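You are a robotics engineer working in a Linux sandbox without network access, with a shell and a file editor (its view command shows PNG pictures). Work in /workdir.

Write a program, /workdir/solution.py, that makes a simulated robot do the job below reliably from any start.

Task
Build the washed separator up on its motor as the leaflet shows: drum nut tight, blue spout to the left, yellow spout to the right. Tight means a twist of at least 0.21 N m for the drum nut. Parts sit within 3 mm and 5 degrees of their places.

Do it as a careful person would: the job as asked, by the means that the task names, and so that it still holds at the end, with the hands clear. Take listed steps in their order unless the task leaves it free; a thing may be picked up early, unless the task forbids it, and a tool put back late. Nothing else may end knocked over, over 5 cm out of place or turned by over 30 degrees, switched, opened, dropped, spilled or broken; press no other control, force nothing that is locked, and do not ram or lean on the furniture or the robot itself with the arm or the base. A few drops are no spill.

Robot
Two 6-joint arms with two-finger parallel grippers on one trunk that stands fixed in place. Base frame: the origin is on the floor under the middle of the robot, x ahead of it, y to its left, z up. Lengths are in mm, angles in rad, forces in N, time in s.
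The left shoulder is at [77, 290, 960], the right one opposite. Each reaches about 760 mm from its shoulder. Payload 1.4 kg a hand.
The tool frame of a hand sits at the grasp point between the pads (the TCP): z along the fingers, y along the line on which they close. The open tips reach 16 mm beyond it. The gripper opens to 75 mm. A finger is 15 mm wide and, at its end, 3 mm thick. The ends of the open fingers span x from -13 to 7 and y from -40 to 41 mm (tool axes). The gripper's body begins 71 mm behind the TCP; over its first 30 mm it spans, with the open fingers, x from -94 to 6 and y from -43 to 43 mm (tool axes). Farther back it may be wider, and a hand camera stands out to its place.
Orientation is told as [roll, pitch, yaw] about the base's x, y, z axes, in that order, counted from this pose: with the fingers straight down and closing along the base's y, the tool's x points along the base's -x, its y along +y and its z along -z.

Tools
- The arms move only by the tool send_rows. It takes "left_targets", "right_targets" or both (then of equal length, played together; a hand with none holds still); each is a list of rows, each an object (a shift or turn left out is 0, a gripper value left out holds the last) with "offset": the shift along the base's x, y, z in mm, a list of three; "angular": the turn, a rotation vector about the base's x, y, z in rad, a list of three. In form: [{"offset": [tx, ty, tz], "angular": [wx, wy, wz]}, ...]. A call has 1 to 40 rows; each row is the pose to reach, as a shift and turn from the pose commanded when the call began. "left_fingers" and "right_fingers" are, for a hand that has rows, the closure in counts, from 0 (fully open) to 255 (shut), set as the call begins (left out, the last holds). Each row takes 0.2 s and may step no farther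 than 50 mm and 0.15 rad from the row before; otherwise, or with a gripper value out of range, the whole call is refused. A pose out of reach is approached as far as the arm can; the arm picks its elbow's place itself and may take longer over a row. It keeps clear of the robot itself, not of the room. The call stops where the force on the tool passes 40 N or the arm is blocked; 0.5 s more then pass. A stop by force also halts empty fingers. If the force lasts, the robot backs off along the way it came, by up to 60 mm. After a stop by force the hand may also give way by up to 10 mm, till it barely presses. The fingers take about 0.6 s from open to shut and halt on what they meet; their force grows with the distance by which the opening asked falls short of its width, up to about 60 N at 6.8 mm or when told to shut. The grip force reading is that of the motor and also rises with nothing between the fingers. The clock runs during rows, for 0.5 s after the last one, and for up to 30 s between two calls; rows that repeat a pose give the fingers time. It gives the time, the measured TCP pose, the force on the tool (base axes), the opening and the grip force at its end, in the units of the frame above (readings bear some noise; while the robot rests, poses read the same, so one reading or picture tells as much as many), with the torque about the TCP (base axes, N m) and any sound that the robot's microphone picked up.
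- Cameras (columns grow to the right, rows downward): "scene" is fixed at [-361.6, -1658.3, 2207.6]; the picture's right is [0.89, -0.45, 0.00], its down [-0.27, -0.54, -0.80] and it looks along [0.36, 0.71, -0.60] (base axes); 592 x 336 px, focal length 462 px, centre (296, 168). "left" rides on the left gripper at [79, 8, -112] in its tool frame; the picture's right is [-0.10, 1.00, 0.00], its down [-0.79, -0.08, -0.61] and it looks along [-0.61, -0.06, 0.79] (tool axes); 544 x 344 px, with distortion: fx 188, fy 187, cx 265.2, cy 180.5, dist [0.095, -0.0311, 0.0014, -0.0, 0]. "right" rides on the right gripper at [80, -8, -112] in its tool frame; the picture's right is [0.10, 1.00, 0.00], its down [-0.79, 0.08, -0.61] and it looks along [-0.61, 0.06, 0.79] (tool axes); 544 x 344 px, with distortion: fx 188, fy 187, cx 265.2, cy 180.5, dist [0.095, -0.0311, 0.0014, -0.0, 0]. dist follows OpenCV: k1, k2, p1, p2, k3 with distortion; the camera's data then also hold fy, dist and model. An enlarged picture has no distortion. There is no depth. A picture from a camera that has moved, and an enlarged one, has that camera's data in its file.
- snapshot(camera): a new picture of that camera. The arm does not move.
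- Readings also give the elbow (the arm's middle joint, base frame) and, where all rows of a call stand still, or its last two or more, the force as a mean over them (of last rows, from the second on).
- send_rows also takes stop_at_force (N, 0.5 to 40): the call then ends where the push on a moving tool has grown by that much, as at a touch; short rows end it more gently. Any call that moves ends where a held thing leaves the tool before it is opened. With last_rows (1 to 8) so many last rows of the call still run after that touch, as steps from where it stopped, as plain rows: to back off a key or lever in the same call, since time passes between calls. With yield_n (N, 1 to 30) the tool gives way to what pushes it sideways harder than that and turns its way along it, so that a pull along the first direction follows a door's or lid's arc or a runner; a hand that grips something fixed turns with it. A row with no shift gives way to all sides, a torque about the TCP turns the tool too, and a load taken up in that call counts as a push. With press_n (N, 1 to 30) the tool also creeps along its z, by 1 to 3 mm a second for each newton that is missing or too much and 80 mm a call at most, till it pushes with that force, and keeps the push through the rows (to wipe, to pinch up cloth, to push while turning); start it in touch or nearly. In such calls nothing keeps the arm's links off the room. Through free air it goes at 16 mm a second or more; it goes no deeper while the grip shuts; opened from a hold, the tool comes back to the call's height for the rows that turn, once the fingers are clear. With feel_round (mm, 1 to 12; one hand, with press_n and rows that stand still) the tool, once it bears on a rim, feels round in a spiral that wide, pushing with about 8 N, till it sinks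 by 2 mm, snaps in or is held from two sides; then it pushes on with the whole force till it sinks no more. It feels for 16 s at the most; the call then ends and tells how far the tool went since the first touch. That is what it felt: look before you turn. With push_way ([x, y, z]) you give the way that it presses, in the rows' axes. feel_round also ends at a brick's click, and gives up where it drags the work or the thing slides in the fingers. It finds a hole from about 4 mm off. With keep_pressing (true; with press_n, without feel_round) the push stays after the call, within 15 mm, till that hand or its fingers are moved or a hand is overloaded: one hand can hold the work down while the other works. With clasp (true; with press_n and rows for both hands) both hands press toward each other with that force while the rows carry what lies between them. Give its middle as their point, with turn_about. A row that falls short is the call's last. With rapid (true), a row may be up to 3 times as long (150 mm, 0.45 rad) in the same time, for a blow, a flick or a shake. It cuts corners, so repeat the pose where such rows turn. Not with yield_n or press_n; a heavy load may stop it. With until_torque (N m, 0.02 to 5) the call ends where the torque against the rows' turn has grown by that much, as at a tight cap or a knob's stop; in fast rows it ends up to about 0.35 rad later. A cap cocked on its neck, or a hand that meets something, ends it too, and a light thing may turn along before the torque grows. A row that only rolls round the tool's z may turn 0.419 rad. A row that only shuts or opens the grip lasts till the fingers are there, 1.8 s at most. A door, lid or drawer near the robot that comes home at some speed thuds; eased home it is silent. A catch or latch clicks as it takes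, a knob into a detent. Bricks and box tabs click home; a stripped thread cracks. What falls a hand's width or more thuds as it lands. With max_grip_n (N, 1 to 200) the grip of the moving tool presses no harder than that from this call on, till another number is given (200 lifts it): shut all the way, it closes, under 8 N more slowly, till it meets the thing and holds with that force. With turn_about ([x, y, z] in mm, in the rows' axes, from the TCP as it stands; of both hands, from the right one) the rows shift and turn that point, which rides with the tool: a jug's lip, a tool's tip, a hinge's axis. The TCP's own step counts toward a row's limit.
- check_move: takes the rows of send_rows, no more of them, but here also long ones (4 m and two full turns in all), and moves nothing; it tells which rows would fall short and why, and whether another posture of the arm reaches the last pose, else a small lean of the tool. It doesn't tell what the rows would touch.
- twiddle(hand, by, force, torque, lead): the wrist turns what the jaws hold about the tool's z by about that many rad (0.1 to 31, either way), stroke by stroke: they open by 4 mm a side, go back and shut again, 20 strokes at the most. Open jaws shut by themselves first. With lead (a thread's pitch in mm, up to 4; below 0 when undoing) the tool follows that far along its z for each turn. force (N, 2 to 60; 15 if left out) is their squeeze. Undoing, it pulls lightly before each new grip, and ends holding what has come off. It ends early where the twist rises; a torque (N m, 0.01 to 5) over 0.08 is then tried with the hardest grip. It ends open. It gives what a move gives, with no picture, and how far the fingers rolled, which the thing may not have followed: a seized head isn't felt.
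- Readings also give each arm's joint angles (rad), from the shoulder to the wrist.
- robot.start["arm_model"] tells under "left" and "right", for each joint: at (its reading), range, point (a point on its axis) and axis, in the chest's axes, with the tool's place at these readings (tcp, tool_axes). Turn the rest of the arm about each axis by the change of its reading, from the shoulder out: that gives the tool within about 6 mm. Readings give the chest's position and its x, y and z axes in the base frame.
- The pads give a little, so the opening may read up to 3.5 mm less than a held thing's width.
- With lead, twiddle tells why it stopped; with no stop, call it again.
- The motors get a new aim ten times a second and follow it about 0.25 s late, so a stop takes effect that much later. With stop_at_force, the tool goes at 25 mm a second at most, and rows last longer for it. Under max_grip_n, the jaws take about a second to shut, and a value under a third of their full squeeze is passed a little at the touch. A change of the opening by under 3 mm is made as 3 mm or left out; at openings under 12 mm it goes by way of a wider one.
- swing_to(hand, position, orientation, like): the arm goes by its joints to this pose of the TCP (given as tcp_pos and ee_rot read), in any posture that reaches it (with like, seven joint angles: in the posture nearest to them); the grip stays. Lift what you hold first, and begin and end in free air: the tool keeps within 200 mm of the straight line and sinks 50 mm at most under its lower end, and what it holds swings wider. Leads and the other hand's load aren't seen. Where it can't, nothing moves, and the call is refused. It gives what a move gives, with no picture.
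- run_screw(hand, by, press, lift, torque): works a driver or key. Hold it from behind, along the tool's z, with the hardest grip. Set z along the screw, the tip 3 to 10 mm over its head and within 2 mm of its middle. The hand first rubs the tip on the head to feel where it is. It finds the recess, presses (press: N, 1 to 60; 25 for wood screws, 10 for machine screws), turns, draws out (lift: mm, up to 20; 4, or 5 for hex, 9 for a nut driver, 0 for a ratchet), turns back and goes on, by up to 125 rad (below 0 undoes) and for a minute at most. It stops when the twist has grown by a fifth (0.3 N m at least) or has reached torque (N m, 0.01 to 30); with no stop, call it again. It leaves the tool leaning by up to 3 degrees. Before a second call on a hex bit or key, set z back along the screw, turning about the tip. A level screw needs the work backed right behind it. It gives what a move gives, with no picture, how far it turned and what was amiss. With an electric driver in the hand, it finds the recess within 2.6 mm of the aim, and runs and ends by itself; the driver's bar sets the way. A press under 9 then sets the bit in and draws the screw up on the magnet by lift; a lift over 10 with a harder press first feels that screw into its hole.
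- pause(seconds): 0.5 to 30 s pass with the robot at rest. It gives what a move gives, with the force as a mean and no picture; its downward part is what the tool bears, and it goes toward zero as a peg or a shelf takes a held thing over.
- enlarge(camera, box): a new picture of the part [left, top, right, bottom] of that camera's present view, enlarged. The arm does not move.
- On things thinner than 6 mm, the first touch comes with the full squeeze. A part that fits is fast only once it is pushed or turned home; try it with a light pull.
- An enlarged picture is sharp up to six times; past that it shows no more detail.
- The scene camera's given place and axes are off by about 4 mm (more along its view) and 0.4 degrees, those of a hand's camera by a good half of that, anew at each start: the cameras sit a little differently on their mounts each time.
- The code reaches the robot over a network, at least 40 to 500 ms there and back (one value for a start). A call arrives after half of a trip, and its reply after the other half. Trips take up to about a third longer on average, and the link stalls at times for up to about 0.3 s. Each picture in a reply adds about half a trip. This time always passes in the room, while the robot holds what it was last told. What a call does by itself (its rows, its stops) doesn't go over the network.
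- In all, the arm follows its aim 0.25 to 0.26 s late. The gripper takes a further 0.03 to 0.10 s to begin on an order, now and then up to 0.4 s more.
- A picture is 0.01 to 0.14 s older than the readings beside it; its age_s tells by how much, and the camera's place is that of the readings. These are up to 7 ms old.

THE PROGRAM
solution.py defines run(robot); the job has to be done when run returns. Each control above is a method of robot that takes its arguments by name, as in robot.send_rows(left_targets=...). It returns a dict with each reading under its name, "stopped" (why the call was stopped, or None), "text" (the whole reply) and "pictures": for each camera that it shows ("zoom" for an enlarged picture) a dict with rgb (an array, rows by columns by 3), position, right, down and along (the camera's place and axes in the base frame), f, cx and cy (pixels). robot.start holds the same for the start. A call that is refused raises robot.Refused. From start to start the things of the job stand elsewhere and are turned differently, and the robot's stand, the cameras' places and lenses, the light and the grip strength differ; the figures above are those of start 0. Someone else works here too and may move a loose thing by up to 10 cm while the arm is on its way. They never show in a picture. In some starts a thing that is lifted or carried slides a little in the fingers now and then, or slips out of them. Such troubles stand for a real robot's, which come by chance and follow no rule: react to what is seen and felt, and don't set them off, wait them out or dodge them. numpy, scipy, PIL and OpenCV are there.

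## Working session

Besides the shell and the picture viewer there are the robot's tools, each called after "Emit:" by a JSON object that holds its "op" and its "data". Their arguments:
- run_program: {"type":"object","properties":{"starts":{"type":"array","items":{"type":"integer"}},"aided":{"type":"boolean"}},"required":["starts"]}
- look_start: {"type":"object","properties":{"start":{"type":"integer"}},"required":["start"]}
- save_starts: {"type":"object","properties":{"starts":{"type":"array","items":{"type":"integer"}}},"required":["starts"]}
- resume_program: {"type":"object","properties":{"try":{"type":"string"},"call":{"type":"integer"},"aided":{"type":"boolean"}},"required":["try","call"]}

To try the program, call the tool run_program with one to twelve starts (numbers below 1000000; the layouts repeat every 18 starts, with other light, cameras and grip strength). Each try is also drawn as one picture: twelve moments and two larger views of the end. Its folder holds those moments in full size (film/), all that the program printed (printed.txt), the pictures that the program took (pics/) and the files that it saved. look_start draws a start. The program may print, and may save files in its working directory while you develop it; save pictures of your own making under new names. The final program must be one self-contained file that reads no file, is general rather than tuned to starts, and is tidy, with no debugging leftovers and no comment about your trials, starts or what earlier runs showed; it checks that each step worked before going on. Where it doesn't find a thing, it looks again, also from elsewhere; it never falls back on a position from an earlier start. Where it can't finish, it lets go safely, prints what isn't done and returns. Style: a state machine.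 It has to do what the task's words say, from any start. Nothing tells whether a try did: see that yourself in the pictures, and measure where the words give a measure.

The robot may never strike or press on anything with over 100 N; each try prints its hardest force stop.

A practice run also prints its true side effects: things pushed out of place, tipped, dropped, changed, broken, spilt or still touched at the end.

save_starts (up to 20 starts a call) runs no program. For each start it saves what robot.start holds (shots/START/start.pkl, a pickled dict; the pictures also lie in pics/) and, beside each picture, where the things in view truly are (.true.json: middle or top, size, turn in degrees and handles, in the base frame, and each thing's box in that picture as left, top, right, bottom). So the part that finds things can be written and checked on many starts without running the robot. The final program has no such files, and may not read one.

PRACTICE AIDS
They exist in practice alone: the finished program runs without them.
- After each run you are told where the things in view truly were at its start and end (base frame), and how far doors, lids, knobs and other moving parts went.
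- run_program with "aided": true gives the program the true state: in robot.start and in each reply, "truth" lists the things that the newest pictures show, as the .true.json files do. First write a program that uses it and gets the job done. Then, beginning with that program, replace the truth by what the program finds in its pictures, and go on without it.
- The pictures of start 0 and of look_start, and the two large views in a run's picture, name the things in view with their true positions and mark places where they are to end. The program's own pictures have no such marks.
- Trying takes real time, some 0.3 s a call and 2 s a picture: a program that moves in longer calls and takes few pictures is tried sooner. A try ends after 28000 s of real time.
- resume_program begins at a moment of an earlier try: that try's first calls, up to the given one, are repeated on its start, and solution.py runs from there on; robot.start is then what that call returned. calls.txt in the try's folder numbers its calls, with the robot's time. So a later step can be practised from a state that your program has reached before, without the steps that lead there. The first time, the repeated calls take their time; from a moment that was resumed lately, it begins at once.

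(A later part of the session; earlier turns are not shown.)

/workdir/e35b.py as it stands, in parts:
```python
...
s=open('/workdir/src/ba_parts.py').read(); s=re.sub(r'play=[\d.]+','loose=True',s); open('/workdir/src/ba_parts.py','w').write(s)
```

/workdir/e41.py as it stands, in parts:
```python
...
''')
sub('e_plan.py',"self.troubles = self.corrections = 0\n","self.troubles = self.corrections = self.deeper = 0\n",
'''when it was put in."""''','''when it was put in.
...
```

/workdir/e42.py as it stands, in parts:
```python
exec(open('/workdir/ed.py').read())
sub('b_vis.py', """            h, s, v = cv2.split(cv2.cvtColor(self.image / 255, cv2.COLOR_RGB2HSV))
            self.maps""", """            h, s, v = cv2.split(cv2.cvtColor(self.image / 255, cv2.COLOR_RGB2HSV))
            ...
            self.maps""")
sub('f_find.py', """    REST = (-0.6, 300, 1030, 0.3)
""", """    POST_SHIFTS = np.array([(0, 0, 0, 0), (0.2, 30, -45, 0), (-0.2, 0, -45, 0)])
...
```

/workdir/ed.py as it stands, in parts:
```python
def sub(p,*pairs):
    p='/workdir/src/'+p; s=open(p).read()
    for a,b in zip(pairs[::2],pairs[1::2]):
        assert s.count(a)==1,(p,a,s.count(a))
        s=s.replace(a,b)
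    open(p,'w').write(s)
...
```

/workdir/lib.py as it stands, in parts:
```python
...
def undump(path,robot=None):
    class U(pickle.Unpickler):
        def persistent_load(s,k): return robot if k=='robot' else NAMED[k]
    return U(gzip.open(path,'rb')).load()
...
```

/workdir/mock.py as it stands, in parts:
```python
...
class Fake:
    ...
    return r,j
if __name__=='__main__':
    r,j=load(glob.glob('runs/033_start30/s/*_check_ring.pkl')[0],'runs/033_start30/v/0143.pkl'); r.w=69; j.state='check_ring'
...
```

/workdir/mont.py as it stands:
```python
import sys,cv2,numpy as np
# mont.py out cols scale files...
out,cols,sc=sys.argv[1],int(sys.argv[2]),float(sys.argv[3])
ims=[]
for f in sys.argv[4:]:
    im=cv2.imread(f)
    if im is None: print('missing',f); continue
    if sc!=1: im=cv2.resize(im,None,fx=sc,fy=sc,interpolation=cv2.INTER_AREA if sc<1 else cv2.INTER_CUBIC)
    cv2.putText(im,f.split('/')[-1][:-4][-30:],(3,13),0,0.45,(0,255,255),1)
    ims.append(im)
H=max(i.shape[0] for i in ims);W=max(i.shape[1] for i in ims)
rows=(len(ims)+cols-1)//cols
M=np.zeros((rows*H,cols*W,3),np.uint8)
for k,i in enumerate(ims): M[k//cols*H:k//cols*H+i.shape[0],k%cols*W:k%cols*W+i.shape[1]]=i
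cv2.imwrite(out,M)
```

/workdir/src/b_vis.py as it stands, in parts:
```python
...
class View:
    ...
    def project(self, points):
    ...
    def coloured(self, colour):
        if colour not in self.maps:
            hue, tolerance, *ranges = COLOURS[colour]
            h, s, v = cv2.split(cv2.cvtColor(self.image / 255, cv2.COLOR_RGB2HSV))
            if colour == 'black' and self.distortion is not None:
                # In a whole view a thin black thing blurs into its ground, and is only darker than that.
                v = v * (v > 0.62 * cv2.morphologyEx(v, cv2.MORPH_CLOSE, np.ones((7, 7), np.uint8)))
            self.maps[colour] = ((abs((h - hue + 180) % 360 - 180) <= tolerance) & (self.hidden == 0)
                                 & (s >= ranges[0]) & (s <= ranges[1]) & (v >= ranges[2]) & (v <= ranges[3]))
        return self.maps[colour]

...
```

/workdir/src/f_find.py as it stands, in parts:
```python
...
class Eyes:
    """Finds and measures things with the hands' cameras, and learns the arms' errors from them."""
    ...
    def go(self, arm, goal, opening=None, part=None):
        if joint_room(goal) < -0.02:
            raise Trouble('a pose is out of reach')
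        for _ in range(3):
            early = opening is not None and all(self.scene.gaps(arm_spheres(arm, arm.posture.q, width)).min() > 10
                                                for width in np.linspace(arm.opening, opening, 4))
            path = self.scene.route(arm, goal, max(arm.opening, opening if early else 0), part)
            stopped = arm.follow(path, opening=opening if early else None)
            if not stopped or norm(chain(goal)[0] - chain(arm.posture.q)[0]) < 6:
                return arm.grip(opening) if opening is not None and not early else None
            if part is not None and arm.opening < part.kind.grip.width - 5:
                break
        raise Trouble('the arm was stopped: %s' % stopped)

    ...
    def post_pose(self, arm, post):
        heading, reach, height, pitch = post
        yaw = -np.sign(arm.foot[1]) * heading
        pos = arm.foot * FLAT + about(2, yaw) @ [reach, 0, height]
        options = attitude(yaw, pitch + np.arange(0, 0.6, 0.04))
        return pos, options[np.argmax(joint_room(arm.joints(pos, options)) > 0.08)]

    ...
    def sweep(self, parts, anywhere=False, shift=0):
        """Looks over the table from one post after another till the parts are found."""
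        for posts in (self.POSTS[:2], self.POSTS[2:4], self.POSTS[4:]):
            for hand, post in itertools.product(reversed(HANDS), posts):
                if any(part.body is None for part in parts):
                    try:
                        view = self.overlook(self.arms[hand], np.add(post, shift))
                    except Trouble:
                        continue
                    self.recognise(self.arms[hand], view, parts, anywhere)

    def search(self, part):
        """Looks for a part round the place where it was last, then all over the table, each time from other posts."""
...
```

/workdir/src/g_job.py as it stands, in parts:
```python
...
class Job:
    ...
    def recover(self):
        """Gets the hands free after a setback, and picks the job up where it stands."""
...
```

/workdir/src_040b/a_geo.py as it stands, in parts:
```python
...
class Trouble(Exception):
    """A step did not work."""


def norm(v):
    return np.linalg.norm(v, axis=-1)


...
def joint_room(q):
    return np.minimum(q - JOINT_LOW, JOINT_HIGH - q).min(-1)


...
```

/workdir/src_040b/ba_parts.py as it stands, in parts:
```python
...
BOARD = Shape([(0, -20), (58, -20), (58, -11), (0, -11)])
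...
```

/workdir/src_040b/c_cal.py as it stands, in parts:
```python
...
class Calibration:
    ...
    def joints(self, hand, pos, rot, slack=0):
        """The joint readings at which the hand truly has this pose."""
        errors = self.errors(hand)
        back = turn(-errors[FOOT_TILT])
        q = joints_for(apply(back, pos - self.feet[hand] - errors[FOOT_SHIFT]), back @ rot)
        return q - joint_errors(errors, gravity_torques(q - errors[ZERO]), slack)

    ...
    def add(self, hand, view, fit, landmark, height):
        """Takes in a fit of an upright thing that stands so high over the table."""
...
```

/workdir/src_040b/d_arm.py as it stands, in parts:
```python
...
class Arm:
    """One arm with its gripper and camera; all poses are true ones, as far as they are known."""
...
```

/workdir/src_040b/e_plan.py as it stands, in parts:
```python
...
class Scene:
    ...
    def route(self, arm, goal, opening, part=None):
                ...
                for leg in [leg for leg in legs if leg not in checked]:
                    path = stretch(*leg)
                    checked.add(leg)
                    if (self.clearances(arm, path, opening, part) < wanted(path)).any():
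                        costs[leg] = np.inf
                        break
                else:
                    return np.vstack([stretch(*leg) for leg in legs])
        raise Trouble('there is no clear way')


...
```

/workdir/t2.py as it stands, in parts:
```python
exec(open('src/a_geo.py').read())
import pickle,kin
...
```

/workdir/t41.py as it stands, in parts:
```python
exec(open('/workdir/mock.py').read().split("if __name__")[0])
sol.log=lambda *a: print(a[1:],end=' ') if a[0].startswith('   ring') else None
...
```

```bash
cd /workdir && cat > e43.py <<'EOF'
exec(open('/workdir/ed.py').read())
sub('b_vis.py', "v > 0.62 * cv2.morphologyEx(v, cv2.MORPH_CLOSE, np.ones((7, 7), np.uint8))", "v > 0.72 * cv2.morphologyEx(v, cv2.MORPH_CLOSE, np.ones((9, 9), np.uint8))")
sub('a_geo.py', '''    """A step did not work."""
''', '''    """A step did not work."""


class NoWay(Trouble):
    """The arm cannot get to a pose, and has not tried to."""
''')
sub('e_plan.py', "raise Trouble('there is no clear way')", "raise NoWay('there is no clear way')")
sub('f_find.py', "raise Trouble('a pose is out of reach')", "raise NoWay('a pose is out of reach')",
 """np.add(post, shift))
                    except Trouble:""", """np.add(post, shift))
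                    except NoWay:""")
EOF
python3 e43.py && python3 build.py && python3 x3.py | sed 's/old.*| new//' ; cat lib.py; ls runs/033_start30/s | head -8; ls runs/033_start30/v | head -30 | tr '\n' ' '
```

```text
2325 lines; longest 126
124 009_right  [((0, 0.91, 0.93), 1), ((0, 0.95, 0.86), 2), ((0, 1.0, 0.93), 1)]
124 012_right  [((0, 0.91, 0.93), 1), ((0, 0.93, 0.93), 1), ((0, 0.96, 0.93), 1)]
124 016_right  [((0, 0.91, 0.86), 2), ((0, 1.0, 0.86), 2), ((0, 0.89, 0.79), 1)]
125 009_right  [((0, 0.83, 0.71), 1), ((0, 0.85, 0.64), 1), ((0, 0.71, 0.64), 1)]
125 013_right  [((0, 0.89, 0.71), 1), ((0, 0.89, 0.86), 1), ((0, 0.72, 0.71), 1)]
125 040_right  [((0, 0.85, 0.64), 1), ((0, 0.85, 0.71), 1), ((0, 0.71, 0.5), 1)]
125 058_right  [((0, 0.79, 0.64), 1), ((0, 0.73, 0.79), 1), ((0, 0.63, 0.64), 1)]
125 083_right  [(None, 0), (None, 0), (None, 1)]
125 087_right  [((0, 0.8, 0.71), 2), ((0, 0.83, 0.79), 2), ((0, 0.68, 0.57), 1)]
125 098_right  [((0, 0.72, 0.71), 1), ((0, 0.86, 0.93), 1), ((0, 0.76, 0.71), 1)]
125 138_right  [((0, 0.79, 0.64), 1), ((0, 0.86, 0.86), 1), ((0, 0.69, 0.64), 1)]
125 141_right  [((0, 0.81, 0.71), 1), ((0, 0.75, 0.64), 1), ((0, 0.63, 0.57), 1)]
126 007_right  [((0, 0.91, 0.93), 1), ((0, 0.9, 0.93), 1), ((0, 0.55, 0.79), 1)]
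126 011_right  [((0, 0.93, 0.93), 1), ((0, 0.91, 0.93), 1), ((1, 0.54, 0.79), 2)]
126 013_right  [((0, 0.87, 0.86), 1), ((0, 0.73, 0.86), 2), ((0, 0.55, 0.79), 1)]
127 007_right  [((0, 0.98, 1.0), 2), ((0, 0.97, 1.0), 2), ((0, 0.7, 0.64), 1)]
127 011_right  [((0, 0.97, 1.0), 1), ((0, 0.98, 0.93), 2), ((0, 0.63, 0.71), 2)]
127 015_right  [((0, 1.0, 1.0), 1), ((0, 0.75, 1.0), 2), ((0, 0.59, 0.79), 1)]
128 007_right  [((0, 0.84, 1.0), 3), ((0, 0.91, 0.93), 3), ((1, 0.7, 0.79), 2)]
128 011_right  [((0, 0.8, 1.0), 2), ((0, 0.89, 0.86), 3), ((0, 0.66, 0.79), 2)]
128 014_right  [((0, 0.91, 1.0), 1), ((0, 0.88, 0.93), 1), ((0, 0.74, 0.71), 2)]
129 007_right  [((0, 0.98, 1.0), 2), ((0, 0.98, 1.0), 2), ((0, 0.62, 0.86), 1)]
129 011_right  [((0, 0.93, 1.0), 2), ((0, 0.95, 1.0), 1), ((0, 0.75, 0.79), 1)]
129 013_right  [((0, 0.95, 1.0), 1), ((0, 1.0, 0.93), 2), ((0, 0.68, 0.79), 2)]
131 013_right  [((0, 0.95, 0.86), 2), ((0, 0.93, 0.86), 1), ((0, 0.67, 0.71), 1)]
131 017_right  [((0, 0.95, 1.0), 1), ((0, 0.95, 0.93), 1), ((0, 0.66, 0.71), 1)]
131 043_right  [((0, 0.95, 1.0), 2), ((0, 0.97, 1.0), 1), ((0, 0.64, 0.86), 2)]
132 012_right  [((0, 0.81, 0.71), 1), ((0, 0.78, 0.86), 1), ((0, 0.74, 0.79), 1)]
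132 015_right  [((0, 0.78, 0.86), 1), ((0, 0.8, 1.0), 1), ((0, 0.66, 0.71), 1)]
132 018_right  [((0, 0.76, 0.79), 1), ((0, 0.77, 0.86), 1), ((0, 0.71, 0.86), 1)]
133 009_right  [((0, 0.92, 0.93), 1), ((0, 0.62, 0.86), 1), ((0, 0.57, 0.86), 2)]
133 012_right  [((0, 0.84, 0.93), 1), ((0, 0.61, 0.86), 1), ((0, 0.57, 0.86), 1)]
133 014_right  [((0, 0.72, 0.93), 1), ((0, 0.55, 0.86), 1), ((0, 0.53, 0.93), 1)]
134 009_right  [((0, 0.91, 0.93), 1), ((0, 0.96, 0.93), 1), ((0, 0.77, 0.71), 1)]
134 012_right  [((0, 0.91, 0.86), 1), ((0, 0.96, 0.93), 1), ((0, 0.76, 0.71), 2)]
134 016_right  [((0, 0.9, 1.0), 1), ((0, 0.96, 0.93), 1), ((0, 0.77, 0.79), 1)]
import os; os.environ['OMP_NUM_THREADS']='1'; os.environ['OPENBLAS_NUM_THREADS']='1'
import glob,pickle,sys,time,types
sol=types.ModuleType('sol'); sys.modules['sol']=sol
for _f in sorted(glob.glob(globals().get('SRC','/workdir/src')+'/[a-y]*.py')): exec(compile(open(_f).read(),_f,'exec'),sol.__dict__)
globals().update({k:v for k,v in sol.__dict__.items() if not k.startswith('__')})
cv2.setNumThreads(1)
np.set_printoptions(precision=2,suppress=True,linewidth=200)
def draw(view,bodies,sc=1,others=(),label=''):
    im=(255*(view.rgb[:,:,::-1]/255.)**0.75).astype(np.uint8)
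    e=cv2.morphologyEx(view.hidden,cv2.MORPH_GRADIENT,np.ones((2,2),np.uint8))>0; im[e]=(255,120,0)
    if sc!=1: im=cv2.resize(im,None,fx=sc,fy=sc,interpolation=cv2.INTER_CUBIC)
    for k,b in enumerate(bodies):
        rows=visible_edges(view,b,[o for o in list(bodies)+list(others) if o is not b],7)
        for u,v in (view.project(b.pos+rows[:,:3]@b.rot.T)+.5)*sc-.5:
            if abs(u)<3000 and abs(v)<3000: cv2.circle(im,(int(u*16),int(v*16)),12,[(0,255,0),(255,0,255),(0,255,255)][k%3],-1,cv2.LINE_AA,4)
    cv2.putText(im,label,(3,im.shape[0]-6),0,.45,(0,255,255),1)
    return im
def tile(ims,cols,out='/workdir/v/a.png',sc=1):
    H=max(i.shape[0] for i in ims);W=max(i.shape[1] for i in ims);M=np.zeros(((len(ims)+cols-1)//cols*H,cols*W,3),np.uint8)
    for k,i in enumerate(ims): M[k//cols*H:k//cols*H+i.shape[0],k%cols*W:k%cols*W+i.shape[1]]=i
    cv2.imwrite(out,M if sc==1 else cv2.resize(M,None,fx=sc,fy=sc,interpolation=cv2.INTER_AREA))
NAMED={k:v for k,v in sol.__dict__.items() if isinstance(v,(Kind,Shape))}
NAMED.update({k+'.shape':v.shape for k,v in list(NAMED.items()) if isinstance(v,Kind)}); NAMED['PEDESTAL']=Scene.PEDESTAL
IDS={id(v):k for k,v in NAMED.items()}
def _vstate(self): return {k:v for k,v in self.__dict__.items() if k not in('image','maps')}
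def _vset(self,d): self.__dict__.update(d); self.maps={}; self.image=cv2.GaussianBlur(self.rgb.astype(np.float32),(0,0),0.7)
View.__getstate__=_vstate; View.__setstate__=_vset
import gzip
def dump(obj,path,robot=None):
    class P(pickle.Pickler):
        def persistent_id(s,o): return 'robot' if o is robot and o is not None else IDS.get(id(o))
    with gzip.open(path,'wb',compresslevel=1) as f: P(f).dump(obj)
def undump(path,robot=None):
    class U(pickle.Unpickler):
        def persistent_load(s,k): return robot if k=='robot' else NAMED[k]
    return U(gzip.open(path,'rb')).load()
def sname(shape): return IDS.get(id(shape),'?').split('.')[0]
Stack.hides=lambda s,p,e: np.zeros(len(p),bool)
0106_approach_base.pkl
0106_choose_motor.pkl
0110_grasp_base.pkl
0113_carry_base.pkl
0114_align_base.pkl
0115_insert_base.pkl
0120_seat_base.pkl
0121_release_base.pkl
0003.jpg 0003.pkl 0004.jpg 0004.pkl 0007.jpg 0007.pkl 0008.jpg 0008.pkl 0010.jpg 0010.pkl 0012.jpg 0012.pkl 0016.jpg 0016.pkl 0017.jpg 0017.pkl 0020.jpg 0020.pkl 0022.jpg 0022.pkl 0024.jpg 0024.pkl 0026.jpg 0026.pkl 0029.jpg 0029.pkl 0031.jpg 0031.pkl 0033.jpg 0033.pkl 
```

```bash
cd /workdir && cat > x4.py <<'EOF'
exec(open('/workdir/mock.py').read().split("if __name__")[0])
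views=[undump(f) for f in sorted(glob.glob('runs/033_start30/v/00*.pkl'))]
views=[v[0] if isinstance(v,(list,tuple)) else v for v in views]
whole=[v for v in views if v.distortion is not None]; zoom=[v for v in views if v.distortion is None]
print(len(whole),len(zoom))
def look(s,p=None):
    if p is None: return [v for v in whole if v.hand==s.name][-1 if s.name=='left' else 1]
    c=np.mean(p,0); mine=[v for v in zoom if v.hand==s.name]
    return min(mine,key=lambda v:norm(v.project(c)-v.size/2)+0.2*abs(v.focal[0]-1000)/10)
for idx,forget in ((1,False),(2,True),(9,True),(8,True),(0,True)):
    r=Fake(); r.w=0; j=undump('runs/033_start30/s/0106_choose_motor.pkl',r); r.job=j
    Arm.look=look
    for p in j.scene.parts: p.deeper=0
    p=j.scene.parts[idx]; was=p.body.pos.copy(); n=len(j.scene.supports)
    if forget: p.forget(was)
    else:
        p.body=p.landmark=None; k=[b.shape is BOARD for b in j.scene.supports].index(True); j.scene.supports.pop(k); j.eyes.support_marks.pop(k); j.scene.rails=np.zeros((0,4))
    p.troubles=1
    t=time.time()
    try: j.eyes.search(p)
    except Trouble as e: print('T',e)
    print(p.kind.name,was,p.body and p.body.pos,p.height,n,len(j.scene.supports),j.scene.rails.shape,r.n,round(time.time()-t,1))
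for a in j.arms.values():
    for sh in Eyes.POST_SHIFTS:
        print(a.name,sh,[round(float(joint_room(a.joints(*j.eyes.post_pose(a,np.add(post,sh))))),2) for post in Eyes.POSTS])
j.part=j.scene.parts[0]; j.arm=None; j.failed='choose'; print(j.recover(), j.part.body)
EOF
python3 x4.py 2>&1 | tail -30
```

```text
16 47
rubber ring [ 611.63 -304.48  749.27] [ 611.66 -304.51  749.25] 20 9 9 (26, 4) 2 0.5
cone disc [582.18 -42.11 749.27] [582.15 -42.15 749.32] 20 9 9 (26, 4) 2 0.8
drum cover [329.41  93.37 729.27] [329.43  93.34 729.28] 0 9 9 (26, 4) 5 1.5
dividing disc [ 602.12 -216.98  749.27] [ 602.08 -216.94  749.27] 20 9 9 (26, 4) 2 0.4
drum base [438.14 145.24 729.27] [438.12 145.17 729.24] 0 9 9 (26, 4) 5 1.4
left [0. 0. 0. 0.] [0.21, 0.12, 0.12, 0.27, 0.29, 0.16, 0.18]
left [  0.2  30.  -45.    0. ] [0.34, 0.22, 0.22, 0.4, 0.39, 0.29, 0.31]
left [ -0.2   0.  -45.    0. ] [0.4, 0.26, 0.26, 0.46, 0.48, 0.35, 0.36]
right [0. 0. 0. 0.] [0.22, 0.08, 0.08, 0.27, 0.3, 0.17, 0.18]
right [  0.2  30.  -45.    0. ] [0.35, 0.23, 0.23, 0.4, 0.41, 0.3, 0.31]
right [ -0.2   0.  -45.    0. ] [0.41, 0.26, 0.26, 0.46, 0.49, 0.35, 0.36]
choose None
```

View /workdir/runs/040_start133/film.png

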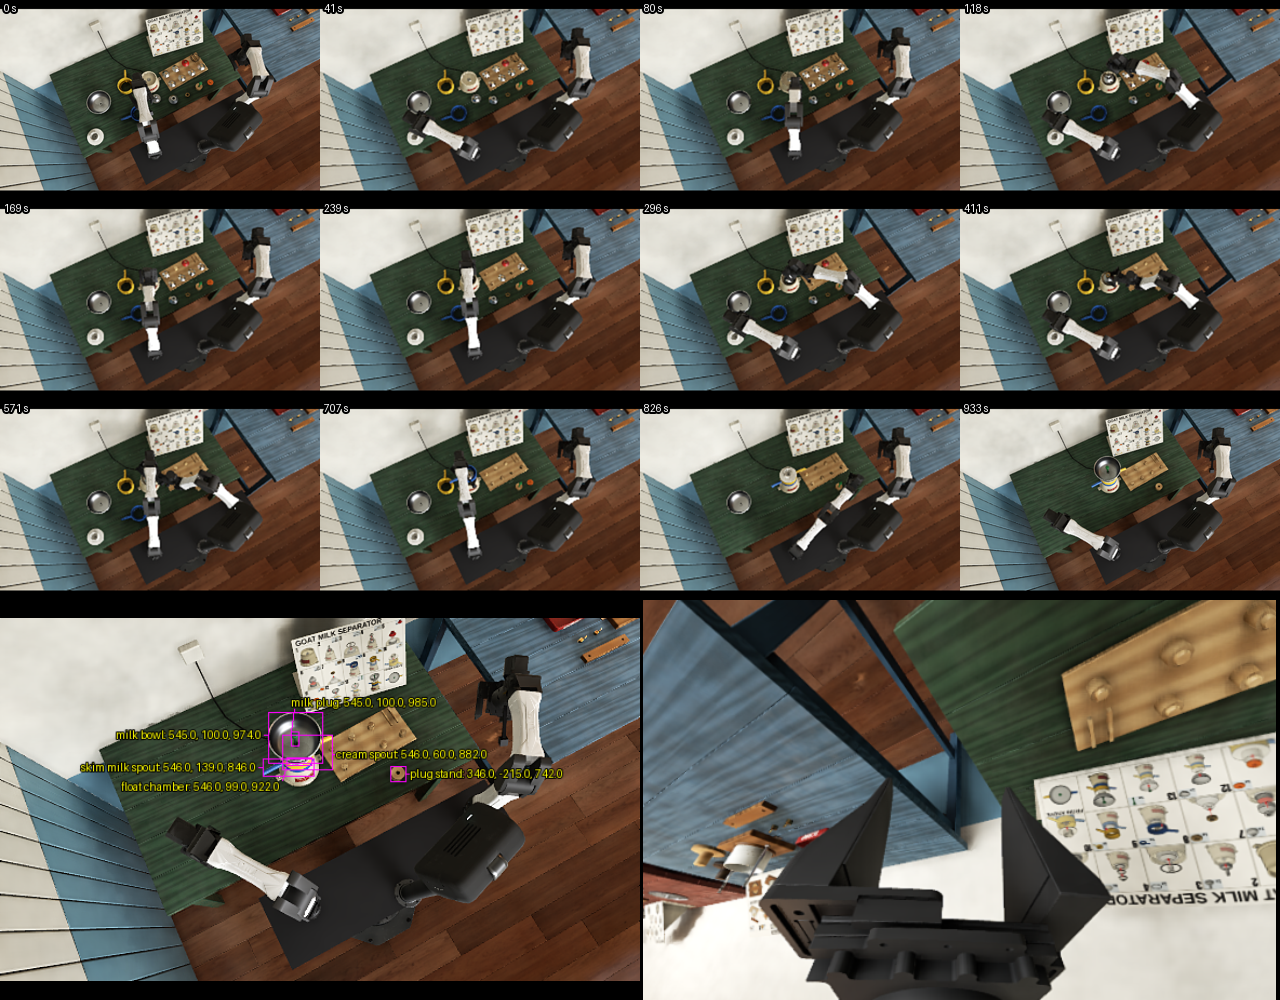

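```bash
cd /workdir && python3 mont.py v/b.png 6 0.55 $(ls runs/040_start133/pics/*.png | tail -24)
```

```text
(no output)
```

View /workdir/v/b.png

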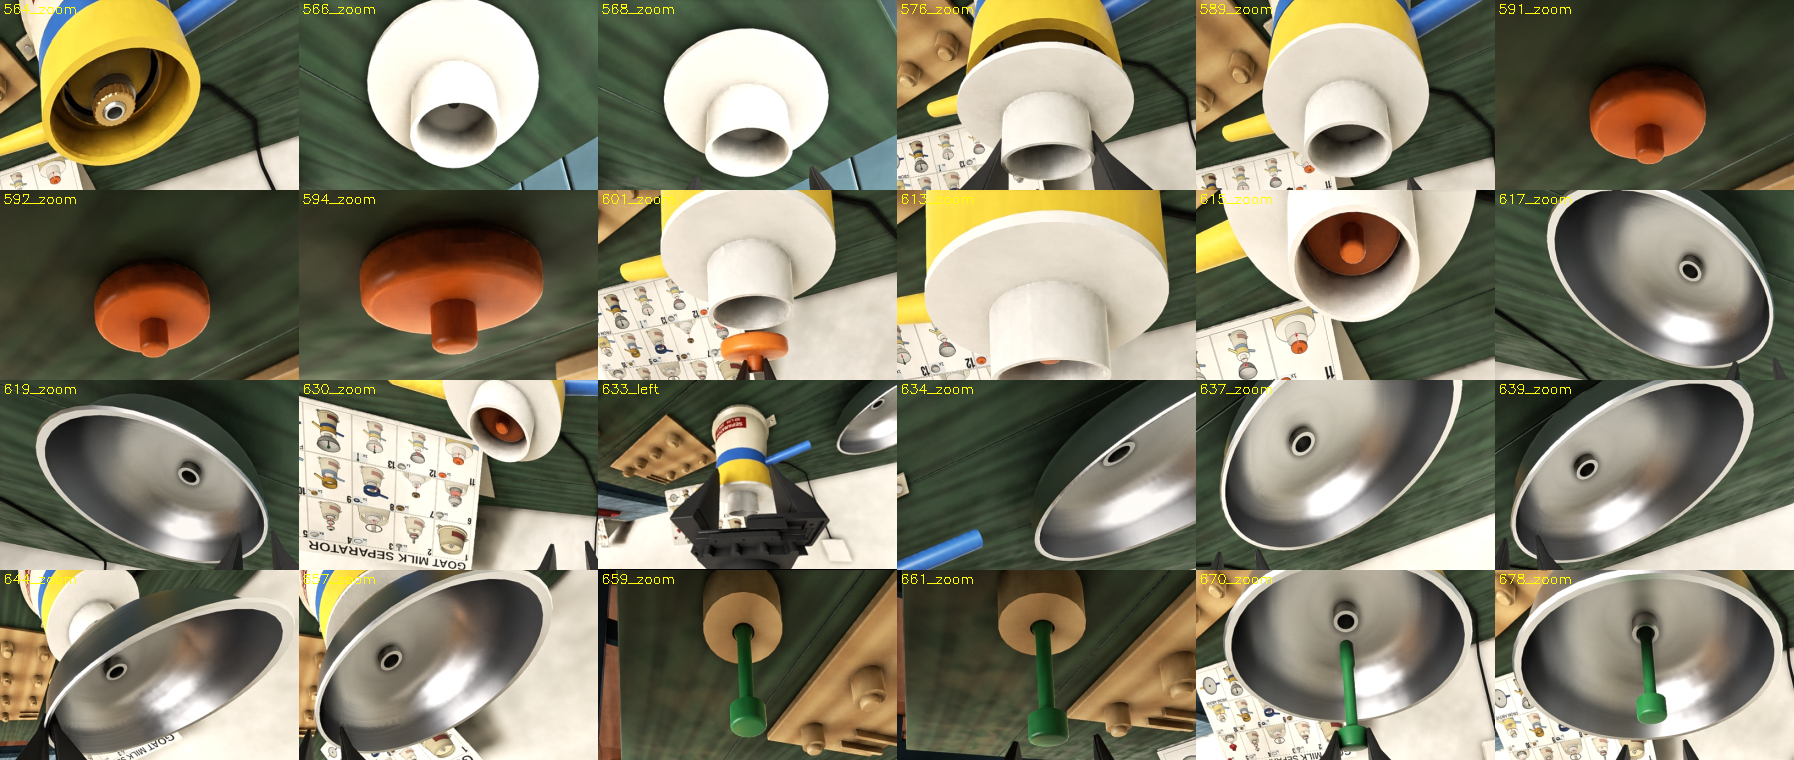

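```bash
cd /workdir && grep -n "log(\|truth\|open(\|pickle\|start [0-9]" solution.py; python3 -m pyflakes solution.py 2>/dev/null | head; python3 -c "
import importlib.util
s=importlib.util.spec_from_file_location('S','solution.py');m=importlib.util.module_from_spec(s);s.loader.exec_module(m);print(m.run,m.NoWay)"; cp solution.py final_041.py; rm -rf src_041; cp -r src src_041
```

```text
753:    grey = np.log(view.image.mean(2) + 12)
1053:    grey = np.log(view.image.mean(2) + 20)
1460:                        yield (np.log(arc) - 0.35 * hold_costs[k] - 0.5 * pitch, holder, turner, hold_yaws[k],
<function run at 0x7f74dbb63600> <class 'S.NoWay'>
```

Emit:
{"op": "run_program", "data": {"starts": [125,134,136,137,138,139,140,141,142,143,144,145]}}

```text
start 125: the program ran to its end; ended at 1118 s after 585 calls; force stops 0; side effects: none; picture: runs/041_start125/film.png
truly, at the start (base frame, mm): drum base middle [314.0, 184.0, 771.0], turned 14.0 degrees; rubber ring middle [568.0, -247.0, 752.0], turned -87.0 degrees; cone disc middle [468.0, 13.0, 758.0], turned -87.0 degrees; cone disc middle [472.0, -75.0, 758.0], turned -87.0 degrees; cone disc middle [476.0, -163.0, 758.0], turned -87.0 degrees; cone disc middle [480.0, -251.0, 758.0], turned -87.0 degrees; cone disc middle [556.0, 17.0, 758.0], turned -87.0 degrees; cone disc middle [560.0, -71.0, 758.0], turned -87.0 degrees; dividing disc middle [564.0, -159.0, 763.0], turned -87.0 degrees; drum cover middle [348.0, 14.0, 754.0], turned 19.0 degrees; skim milk spout middle [367.0, 357.0, 747.0], turned 74.0 degrees; cream spout middle [622.0, 326.0, 755.0], turned -169.0 degrees; float chamber middle [327.0, 564.0, 751.0], turned 51.0 degrees; float middle [380.0, -351.0,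 741.0], turned -155.0 degrees; milk bowl middle [643.0, 564.0, 769.0], turned 16.0 degrees; milk plug middle [352.0, -202.0, 780.0], turned -89.0 degrees
truly, at the end (base frame, mm): skim milk spout middle [495.0, 189.0, 846.0], turned 90.0 degrees; cream spout middle [492.0, 110.0, 882.0], turned -93.0 degrees; float chamber middle [495.0, 149.0, 922.0], turned -16.0 degrees; milk bowl middle [496.0, 149.0, 974.0], turned -74.0 degrees; milk plug middle [496.0, 149.0, 985.0], turned -51.0 degrees; plug stand middle [352.0, -201.0, 742.0], turned -89.0 degrees
The separator is built.

start 134: the program ran to its end; ended at 1062 s after 699 calls; force stops 0; side effects: none; picture: runs/041_start134/film.png
truly, at the start (base frame, mm): drum base middle [366.0, 181.0, 771.0], turned 87.0 degrees; rubber ring middle [557.0, -294.0, 752.0], turned -92.0 degrees; cone disc middle [477.0, -28.0, 758.0], turned -92.0 degrees; cone disc middle [475.0, -116.0, 758.0], turned -92.0 degrees; cone disc middle [472.0, -204.0, 758.0], turned -92.0 degrees; cone disc middle [469.0, -291.0, 758.0], turned -92.0 degrees; cone disc middle [565.0, -30.0, 758.0], turned -92.0 degrees; cone disc middle [563.0, -118.0, 758.0], turned -92.0 degrees; dividing disc middle [560.0, -206.0, 763.0], turned -92.0 degrees; drum cover middle [362.0, 68.0, 754.0], turned -97.0 degrees; skim milk spout middle [384.0, 354.0, 747.0], turned 99.0 degrees; cream spout middle [582.0, 280.0, 755.0], turned 178.0 degrees; float chamber middle [427.0, 547.0, 751.0], turned -104.0 degrees; float middle [318.0, -317.0, 741.0], turned -157.0 degrees; milk bowl middle [646.0, 483.0, 769.0], turned 55.0 degrees; milk plug middle [354.0, -191.0, 780.0], turned -85.0 degrees
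truly, at the end (base frame, mm): drum base middle [545.0, 150.0, 858.0], turned 92.0 degrees; rubber ring middle [545.0, 150.0, 837.0], turned -73.0 degrees; cone disc middle [545.0, 150.0, 860.0], turned -73.0 degrees; cone disc middle [545.0, 150.0, 851.0], turned -65.0 degrees; cone disc middle [545.0, 150.0, 854.0], turned -57.0 degrees; cone disc middle [545.0, 150.0, 857.0], turned -36.0 degrees; cone disc middle [544.0, 149.0, 845.0], turned -77.0 degrees; cone disc middle [545.0, 150.0, 848.0], turned -87.0 degrees; dividing disc middle [545.0, 150.0, 868.0], turned -58.0 degrees; drum cover middle [545.0, 150.0, 863.0], turned -113.0 degrees; skim milk spout middle [543.0, 189.0, 846.0], turned 91.0 degrees; cream spout middle [546.0, 111.0, 882.0], turned -89.0 degrees; float chamber middle [545.0, 150.0, 922.0], turned -148.0 degrees; float middle [545.0, 150.0, 922.0], turned -104.0 degrees; milk bowl middle [545.0, 150.0, 974.0], turned 16.0 degrees; milk plug middle [545.0, 150.0, 985.0], turned -40.0 degrees
Trouble in state grasp: the drum cover is not in the hand
The separator is built.

start 136: the program ran to its end; ended at 977 s after 624 calls; force stops 0; side effects: none; picture: runs/041_start136/film.png
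truly, at the start (base frame, mm): drum base middle [464.0, 329.0, 771.0], turned -149.0 degrees; rubber ring middle [526.0, -261.0, 752.0], turned -98.0 degrees; cone disc middle [475.0, 12.0, 758.0], turned -98.0 degrees; cone disc middle [463.0, -75.0, 758.0], turned -98.0 degrees; cone disc middle [451.0, -162.0, 758.0], turned -98.0 degrees; cone disc middle [439.0, -250.0, 758.0], turned -98.0 degrees; cone disc middle [562.0, 0.0, 758.0], turned -98.0 degrees; cone disc middle [550.0, -87.0, 758.0], turned -98.0 degrees; dividing disc middle [538.0, -174.0, 763.0], turned -98.0 degrees; drum cover middle [318.0, 36.0, 754.0], turned -109.0 degrees; skim milk spout middle [338.0, 343.0, 747.0], turned 89.0 degrees; cream spout middle [632.0, 284.0, 755.0], turned -92.0 degrees; float chamber middle [352.0, 551.0, 751.0], turned 62.0 degrees; float middle [285.0, -65.0, 741.0], turned -120.0 degrees; milk bowl middle [605.0, 532.0, 769.0], turned -155.0 degrees; milk plug middle [326.0, -238.0, 780.0], turned -120.0 degrees
truly, at the end (base frame, mm): skim milk spout middle [494.0, 188.0, 846.0], turned 90.0 degrees; cream spout middle [494.0, 111.0, 882.0], turned -90.0 degrees; float chamber middle [495.0, 150.0, 922.0], turned -33.0 degrees; milk bowl middle [495.0, 150.0, 974.0], turned 175.0 degrees; milk plug middle [494.0, 150.0, 985.0], turned -83.0 degrees; plug stand middle [324.0, -235.0, 742.0], turned -120.0 degrees
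Trouble in state grasp: the float chamber is not in the hand
Trouble in state carry: the milk bowl is not in the hand
Trouble in state check: the milk bowl is not in its place
The separator is built.

start 137: the program ran to its end; ended at 1144 s after 783 calls; force stops 0; side effects: none; picture: runs/041_start137/film.png
truly, at the start (base frame, mm): drum base middle [405.0, 140.0, 771.0], turned -128.0 degrees; rubber ring middle [619.0, -324.0, 752.0], turned -87.0 degrees; cone disc middle [515.0, -66.0, 758.0], turned -87.0 degrees; cone disc middle [521.0, -154.0, 758.0], turned -87.0 degrees; cone disc middle [526.0, -242.0, 758.0], turned -87.0 degrees; cone disc middle [531.0, -329.0, 758.0], turned -87.0 degrees; cone disc middle [603.0, -61.0, 758.0], turned -87.0 degrees; cone disc middle [608.0, -149.0, 758.0], turned -87.0 degrees; dividing disc middle [614.0, -236.0, 763.0], turned -87.0 degrees; drum cover middle [400.0, 9.0, 754.0], turned 108.0 degrees; skim milk spout middle [412.0, 325.0, 747.0], turned 72.0 degrees; cream spout middle [626.0, 272.0, 755.0], turned -27.0 degrees; float chamber middle [470.0, 528.0, 751.0], turned -83.0 degrees; float middle [397.0, -353.0, 741.0], turned 179.0 degrees; milk bowl middle [664.0, 538.0, 769.0], turned -13.0 degrees; milk plug middle [317.0, -282.0, 780.0], turned -94.0 degrees
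truly, at the end (base frame, mm): skim milk spout middle [544.0, 139.0, 846.0], turned 91.0 degrees; cream spout middle [546.0, 60.0, 882.0], turned -89.0 degrees; float chamber middle [545.0, 99.0, 922.0], turned -136.0 degrees; float middle [545.0, 99.0, 922.0], turned 176.0 degrees; milk bowl middle [546.0, 99.0, 974.0], turned -71.0 degrees; milk plug middle [545.0, 99.0, 985.0], turned -49.0 degrees; plug stand middle [317.0, -281.0, 742.0], turned -94.0 degrees
Trouble in state approach: the drum base is not where it was
Trouble in state insert: the cone disc does not go in
Trouble in state carry: the arm was stopped: stopped in row 4 (left hand): the held thing left the tool; the commanded pose is now the measured one
Trouble in state grasp: the drum nut is not in the hand
The separator is built.

start 138: the program ran to its end; ended at 1287 s after 712 calls; force stops 1, the hardest at 40 N; side effects: none; picture: runs/041_start138/film.png
truly, at the start (base frame, mm): drum base middle [441.0, 148.0, 771.0], turned -25.0 degrees; rubber ring middle [612.0, -303.0, 752.0], turned -84.0 degrees; cone disc middle [496.0, -50.0, 758.0], turned -84.0 degrees; cone disc middle [506.0, -137.0, 758.0], turned -84.0 degrees; cone disc middle [515.0, -225.0, 758.0], turned -84.0 degrees; cone disc middle [524.0, -312.0, 758.0], turned -84.0 degrees; cone disc middle [584.0, -40.0, 758.0], turned -84.0 degrees; cone disc middle [593.0, -128.0, 758.0], turned -84.0 degrees; dividing disc middle [602.0, -215.0, 763.0], turned -84.0 degrees; drum cover middle [332.0, 97.0, 754.0], turned 95.0 degrees; skim milk spout middle [375.0, 304.0, 747.0], turned 90.0 degrees; cream spout middle [715.0, 260.0, 755.0], turned 171.0 degrees; float chamber middle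 [365.0, 477.0, 751.0], turned 95.0 degrees; float middle [448.0, -425.0, 741.0], turned 160.0 degrees; milk bowl middle [661.0, 508.0, 769.0], turned -113.0 degrees; milk plug middle [340.0, -275.0, 780.0], turned -94.0 degrees
truly, at the end (base frame, mm): drum base middle [544.0, 100.0, 858.0], turned -29.0 degrees; skim milk spout middle [545.0, 139.0, 846.0], turned 91.0 degrees; cream spout middle [545.0, 62.0, 882.0], turned -90.0 degrees; float chamber middle [546.0, 101.0, 922.0], turned 42.0 degrees; milk bowl middle [546.0, 101.0, 974.0], turned -179.0 degrees; milk plug middle [545.0, 101.0, 985.0], turned -48.0 degrees; plug stand middle [340.0, -275.0, 742.0], turned -94.0 degrees
Trouble in state insert: the cone disc does not go in
Trouble in state check: the float is off the middle
The separator is built.

start 139: the program ran to its end; ended at 1158 s after 633 calls; force stops 0; side effects: none; picture: runs/041_start139/film.png
truly, at the start (base frame, mm): drum base middle [352.0, 136.0, 771.0], turned 115.0 degrees; rubber ring middle [578.0, -308.0, 752.0], turned -91.0 degrees; cone disc middle [495.0, -42.0, 758.0], turned -91.0 degrees; cone disc middle [494.0, -130.0, 758.0], turned -91.0 degrees; cone disc middle [492.0, -218.0, 758.0], turned -91.0 degrees; cone disc middle [490.0, -306.0, 758.0], turned -91.0 degrees; cone disc middle [583.0, -44.0, 758.0], turned -91.0 degrees; cone disc middle [582.0, -132.0, 758.0], turned -91.0 degrees; dividing disc middle [580.0, -220.0, 763.0], turned -91.0 degrees; drum cover middle [348.0, 31.0, 754.0], turned -106.0 degrees; skim milk spout middle [382.0, 308.0, 747.0], turned 93.0 degrees; cream spout middle [616.0, 296.0, 755.0], turned 18.0 degrees; float chamber middle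 [428.0, 540.0, 751.0], turned -48.0 degrees; float middle [378.0, -212.0, 741.0], turned 42.0 degrees; milk bowl middle [692.0, 527.0, 769.0], turned -82.0 degrees; milk plug middle [354.0, -302.0, 780.0], turned -119.0 degrees
truly, at the end (base frame, mm): skim milk spout middle [543.0, 139.0, 846.0], turned 91.0 degrees; cream spout middle [545.0, 62.0, 882.0], turned -90.0 degrees; float chamber middle [545.0, 100.0, 922.0], turned -100.0 degrees; milk bowl middle [544.0, 100.0, 974.0], turned -87.0 degrees; milk plug middle [544.0, 101.0, 985.0], turned -74.0 degrees; plug stand middle [353.0, -301.0, 742.0], turned -119.0 degrees
The separator is built.

start 140: the program ran to its end; ended at 1121 s after 616 calls; force stops 0; side effects: none; picture: runs/041_start140/film.png
truly, at the start (base frame, mm): drum base middle [359.0, 130.0, 771.0], turned 118.0 degrees; rubber ring middle [562.0, -288.0, 752.0], turned -93.0 degrees; cone disc middle [490.0, -20.0, 758.0], turned -93.0 degrees; cone disc middle [485.0, -108.0, 758.0], turned -93.0 degrees; cone disc middle [480.0, -195.0, 758.0], turned -93.0 degrees; cone disc middle [475.0, -283.0, 758.0], turned -93.0 degrees; cone disc middle [578.0, -25.0, 758.0], turned -93.0 degrees; cone disc middle [573.0, -113.0, 758.0], turned -93.0 degrees; dividing disc middle [568.0, -200.0, 763.0], turned -93.0 degrees; drum cover middle [324.0, -25.0, 754.0], turned -161.0 degrees; skim milk spout middle [375.0, 354.0, 747.0], turned 90.0 degrees; cream spout middle [644.0, 367.0, 755.0], turned -13.0 degrees; float chamber middle [394.0, 532.0, 751.0], turned -176.0 degrees; float middle [354.0, -146.0, 741.0], turned -154.0 degrees; milk bowl middle [590.0, 592.0, 769.0], turned -144.0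 degrees; milk plug middle [376.0, -235.0, 780.0], turned -95.0 degrees
truly, at the end (base frame, mm): skim milk spout middle [544.0, 190.0, 846.0], turned 90.0 degrees; cream spout middle [544.0, 112.0, 882.0], turned -90.0 degrees; float chamber middle [545.0, 151.0, 922.0], turned 131.0 degrees; milk bowl middle [546.0, 151.0, 974.0], turned 155.0 degrees; milk plug middle [546.0, 150.0, 985.0], turned -50.0 degrees; drum nut middle [545.0, 150.0, 893.0], turned -161.0 degrees; plug stand middle [375.0, -233.0, 742.0], turned -95.0 degrees
Trouble in state check: the milk bowl is off the middle
The separator is built.

start 141: the program ran to its end; ended at 1094 s after 633 calls; force stops 0; side effects: none; picture: runs/041_start141/film.png
truly, at the start (base frame, mm): drum base middle [433.0, 118.0, 771.0], turned -29.0 degrees; rubber ring middle [625.0, -330.0, 752.0], turned -83.0 degrees; cone disc middle [504.0, -80.0, 758.0], turned -83.0 degrees; cone disc middle [516.0, -167.0, 758.0], turned -83.0 degrees; cone disc middle [527.0, -254.0, 758.0], turned -83.0 degrees; cone disc middle [538.0, -341.0, 758.0], turned -83.0 degrees; cone disc middle [592.0, -68.0, 758.0], turned -83.0 degrees; cone disc middle [603.0, -156.0, 758.0], turned -83.0 degrees; dividing disc middle [614.0, -243.0, 763.0], turned -83.0 degrees; drum cover middle [390.0, 12.0, 754.0], turned 1.0 degrees; skim milk spout middle [393.0, 304.0, 747.0], turned 88.0 degrees; cream spout middle [577.0, 257.0, 755.0], turned -3.0 degrees; float chamber middle [464.0, 510.0, 751.0], turned -154.0 degrees; float middle [339.0, -77.0, 741.0], turned 78.0 degrees; milk bowl middle [687.0, 562.0, 769.0], turned 104.0 degrees; milk plug middle [399.0, -255.0, 780.0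], turned -73.0 degrees
truly, at the end (base frame, mm): skim milk spout middle [545.0, 140.0, 846.0], turned 90.0 degrees; cream spout middle [546.0, 62.0, 882.0], turned -89.0 degrees; float chamber middle [546.0, 102.0, 922.0], turned 154.0 degrees; milk bowl middle [546.0, 101.0, 974.0], turned 88.0 degrees; milk plug middle [546.0, 101.0, 985.0], turned -35.0 degrees; plug stand middle [397.0, -252.0, 742.0], turned -74.0 degrees
The separator is built.

start 142: the program ran to its end; ended at 967 s after 642 calls; force stops 0; side effects: none; picture: runs/041_start142/film.png
truly, at the start (base frame, mm): drum base middle [369.0, 185.0, 771.0], turned -94.0 degrees; rubber ring middle [570.0, -274.0, 752.0], turned -92.0 degrees; cone disc middle [490.0, -7.0, 758.0], turned -92.0 degrees; cone disc middle [487.0, -95.0, 758.0], turned -92.0 degrees; cone disc middle [485.0, -183.0, 758.0], turned -92.0 degrees; cone disc middle [482.0, -271.0, 758.0], turned -92.0 degrees; cone disc middle [578.0, -10.0, 758.0], turned -92.0 degrees; cone disc middle [575.0, -98.0, 758.0], turned -92.0 degrees; dividing disc middle [572.0, -186.0, 763.0], turned -92.0 degrees; drum cover middle [377.0, 92.0, 754.0], turned -9.0 degrees; skim milk spout middle [394.0, 351.0, 747.0], turned 81.0 degrees; cream spout middle [597.0, 291.0, 755.0], turned 161.0 degrees; float chamber middle [415.0, 653.0, 751.0], turned -105.0 degrees; float middle [357.0, -97.0, 741.0], turned -123.0 degrees; milk bowl middle [685.0, 589.0, 769.0], turned 59.0 degrees; milk plug middle [362.0, -188.0, 780.0], turned -64.0 degrees
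truly, at the end (base frame, mm): drum base middle [546.0, 150.0, 858.0], turned -88.0 degrees; rubber ring middle [546.0, 150.0, 837.0], turned -85.0 degrees; drum cover middle [546.0, 150.0, 863.0], turned -34.0 degrees; skim milk spout middle [545.0, 188.0, 846.0], turned 91.0 degrees; cream spout middle [545.0, 110.0, 882.0], turned -90.0 degrees; float chamber middle [544.0, 150.0, 922.0], turned -165.0 degrees; float middle [544.0, 151.0, 922.0], turned -85.0 degrees; milk bowl middle [544.0, 150.0, 974.0], turned 47.0 degrees; milk plug middle [544.0, 150.0, 985.0], turned -19.0 degrees; drum nut middle [546.0, 150.0, 893.0], turned -136.0 degrees; plug stand middle [361.0, -187.0, 742.0], turned -64.0 degrees
Trouble in state approach: the drum cover is not where it was
Trouble in state carry: the arm was stopped: stopped in row 7 (left hand): the held thing left the tool; the commanded pose is now the measured one
Trouble in state grasp: the hand does not get to the yellow spout
The separator is built.

start 143: the program ran to its end; ended at 978 s after 613 calls; force stops 0; side effects: none; picture: runs/041_start143/film.png
truly, at the start (base frame, mm): drum base middle [314.0, 184.0, 771.0], turned 14.0 degrees; rubber ring middle [568.0, -247.0, 752.0], turned -87.0 degrees; cone disc middle [468.0, 13.0, 758.0], turned -87.0 degrees; cone disc middle [472.0, -75.0, 758.0], turned -87.0 degrees; cone disc middle [476.0, -163.0, 758.0], turned -87.0 degrees; cone disc middle [480.0, -251.0, 758.0], turned -87.0 degrees; cone disc middle [556.0, 17.0, 758.0], turned -87.0 degrees; cone disc middle [560.0, -71.0, 758.0], turned -87.0 degrees; dividing disc middle [564.0, -159.0, 763.0], turned -87.0 degrees; drum cover middle [348.0,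 14.0, 754.0], turned 19.0 degrees; skim milk spout middle [367.0, 357.0, 747.0], turned 74.0 degrees; cream spout middle [622.0, 326.0, 755.0], turned -169.0 degrees; float chamber middle [327.0, 564.0, 751.0], turned 51.0 degrees; float middle [380.0, -351.0, 741.0], turned -155.0 degrees; milk bowl middle [643.0, 564.0, 769.0], turned 16.0 degrees; milk plug middle [352.0, -202.0, 780.0], turned -89.0 degrees
truly, at the end (base frame, mm): rubber ring middle [496.0, 150.0, 837.0], turned -52.0 degrees; cone disc middle [496.0, 150.0, 854.0], turned -76.0 degrees; cone disc middle [496.0, 151.0, 857.0], turned -69.0 degrees; cone disc middle [496.0, 150.0, 860.0], turned -69.0 degrees; cone disc middle [496.0, 151.0, 851.0], turned -54.0 degrees; cone disc middle [496.0, 151.0, 845.0], turned -99.0 degrees; cone disc middle [496.0, 151.0, 848.0], turned -91.0 degrees; drum cover middle [496.0, 150.0, 863.0], turned 42.0 degrees; skim milk spout middle [495.0, 190.0, 846.0], turned 89.0 degrees; cream spout middle [494.0, 111.0, 882.0], turned -91.0 degrees; float chamber middle [495.0, 149.0, 922.0], turned -17.0 degrees; float middle [495.0, 150.0, 922.0], turned -156.0 degrees; milk bowl middle [496.0, 149.0, 974.0], turned -74.0 degrees; milk plug middle [497.0, 149.0, 985.0], turned -51.0 degrees; drum nut middle [495.0, 150.0, 893.0], turned -113.0 degrees; plug stand middle [352.0, -201.0, 742.0], turned -89.0 degrees
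The separator is built.

start 144: the program ran to its end; ended at 1224 s after 779 calls; force stops 0; side effects: none; picture: runs/041_start144/film.png
truly, at the start (base frame, mm): drum base middle [345.0, 120.0, 771.0], turned -114.0 degrees; rubber ring middle [607.0, -364.0, 752.0], turned -89.0 degrees; cone disc middle [513.0, -102.0, 758.0], turned -89.0 degrees; cone disc middle [515.0, -190.0, 758.0], turned -89.0 degrees; cone disc middle [517.0, -278.0, 758.0], turned -89.0 degrees; cone disc middle [519.0, -366.0, 758.0], turned -89.0 degrees; cone disc middle [601.0, -100.0, 758.0], turned -89.0 degrees; cone disc middle [603.0, -188.0, 758.0], turned -89.0 degrees; dividing disc middle [605.0, -276.0, 763.0], turned -89.0 degrees; drum cover middle [339.0, -24.0, 754.0], turned -107.0 degrees; skim milk spout middle [423.0, 337.0, 747.0], turned 89.0 degrees; cream spout middle [741.0, 218.0, 755.0], turned 1.0 degrees; float chamber middle [344.0, 565.0, 751.0], turned 143.0 degrees; float middle [409.0, -380.0, 741.0], turned 45.0 degrees; milk bowl middle [618.0, 567.0, 769.0], turned 147.0 degrees; milk plug middle [399.0, -225.0, 780.0], turned -78.0 degrees
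truly, at the end (base frame, mm): drum base middle [545.0, 101.0, 858.0], turned -123.0 degrees; rubber ring middle [545.0, 101.0, 837.0], turned -57.0 degrees; cone disc middle [545.0, 101.0, 854.0], turned -73.0 degrees; cone disc middle [545.0, 101.0, 860.0], turned -72.0 degrees; cone disc middle [545.0, 101.0, 848.0], turned -66.0 degrees; cone disc middle [545.0, 101.0, 857.0], turned -68.0 degrees; cone disc middle [545.0, 101.0, 851.0], turned -73.0 degrees; cone disc middle [545.0, 101.0, 845.0], turned -88.0 degrees; drum cover middle [546.0, 100.0, 863.0], turned -77.0 degrees; skim milk spout middle [543.0, 139.0, 846.0], turned 91.0 degrees; cream spout middle [543.0, 61.0, 882.0], turned -90.0 degrees; float chamber middle [543.0, 100.0, 922.0], turned 77.0 degrees; float middle [541.0, 101.0, 922.0], turned 150.0 degrees; milk bowl middle [543.0, 100.0, 974.0], turned 125.0 degrees; milk plug middle [543.0, 100.0, 985.0], turned -41.0 degrees; drum nut middle [545.0, 101.0, 893.0], turned -62.0 degrees
Trouble in state insert: the cone disc does not go in
Trouble in state check: the milk bowl is off the middle
Trouble in state check: the milk bowl is off the middle
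The separator is built.

start 145: the program ran to its end; ended at 1115 s after 714 calls; force stops 0; side effects: none; picture: runs/041_start145/film.png
truly, at the start (base frame, mm): drum base middle [398.0, 138.0, 771.0], turned 57.0 degrees; rubber ring middle [555.0, -309.0, 752.0], turned -97.0 degrees; cone disc middle [500.0, -36.0, 758.0], turned -97.0 degrees; cone disc middle [489.0, -123.0, 758.0], turned -97.0 degrees; cone disc middle [478.0, -211.0, 758.0], turned -97.0 degrees; cone disc middle [467.0, -298.0, 758.0], turned -97.0 degrees; cone disc middle [587.0, -47.0, 758.0], turned -97.0 degrees; cone disc middle [576.0, -134.0, 758.0], turned -97.0 degrees; dividing disc middle [565.0, -222.0, 763.0], turned -97.0 degrees; drum cover middle [358.0, 9.0, 754.0], turned -84.0 degrees; skim milk spout middle [348.0, 346.0, 747.0], turned 90.0 degrees; cream spout middle [713.0, 226.0, 755.0], turned 20.0 degrees; float chamber middle [413.0, 589.0, 751.0], turned -86.0 degrees; float middle [306.0, -112.0, 741.0], turned -142.0 degrees; milk bowl middle [609.0, 441.0, 769.0], turned 14.0 degrees; milk plug middle [355.0, -266.0, 780.0], turned -112.0 degrees
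truly, at the end (base frame, mm): skim milk spout middle [543.0, 140.0, 846.0], turned 92.0 degrees; cream spout middle [545.0, 62.0, 882.0], turned -89.0 degrees; float chamber middle [545.0, 101.0, 922.0], turned -139.0 degrees; milk bowl middle [545.0, 100.0, 974.0], turned -57.0 degrees; milk plug middle [544.0, 100.0, 985.0], turned -75.0 degrees; plug stand middle [354.0, -264.0, 742.0], turned -112.0 degrees
Trouble in state grasp: the drum cover is not in the hand
Trouble in state carry: the arm was stopped: stopped in row 8 (left hand): the held thing left the tool; the commanded pose is now the measured one
The separator is built.
```

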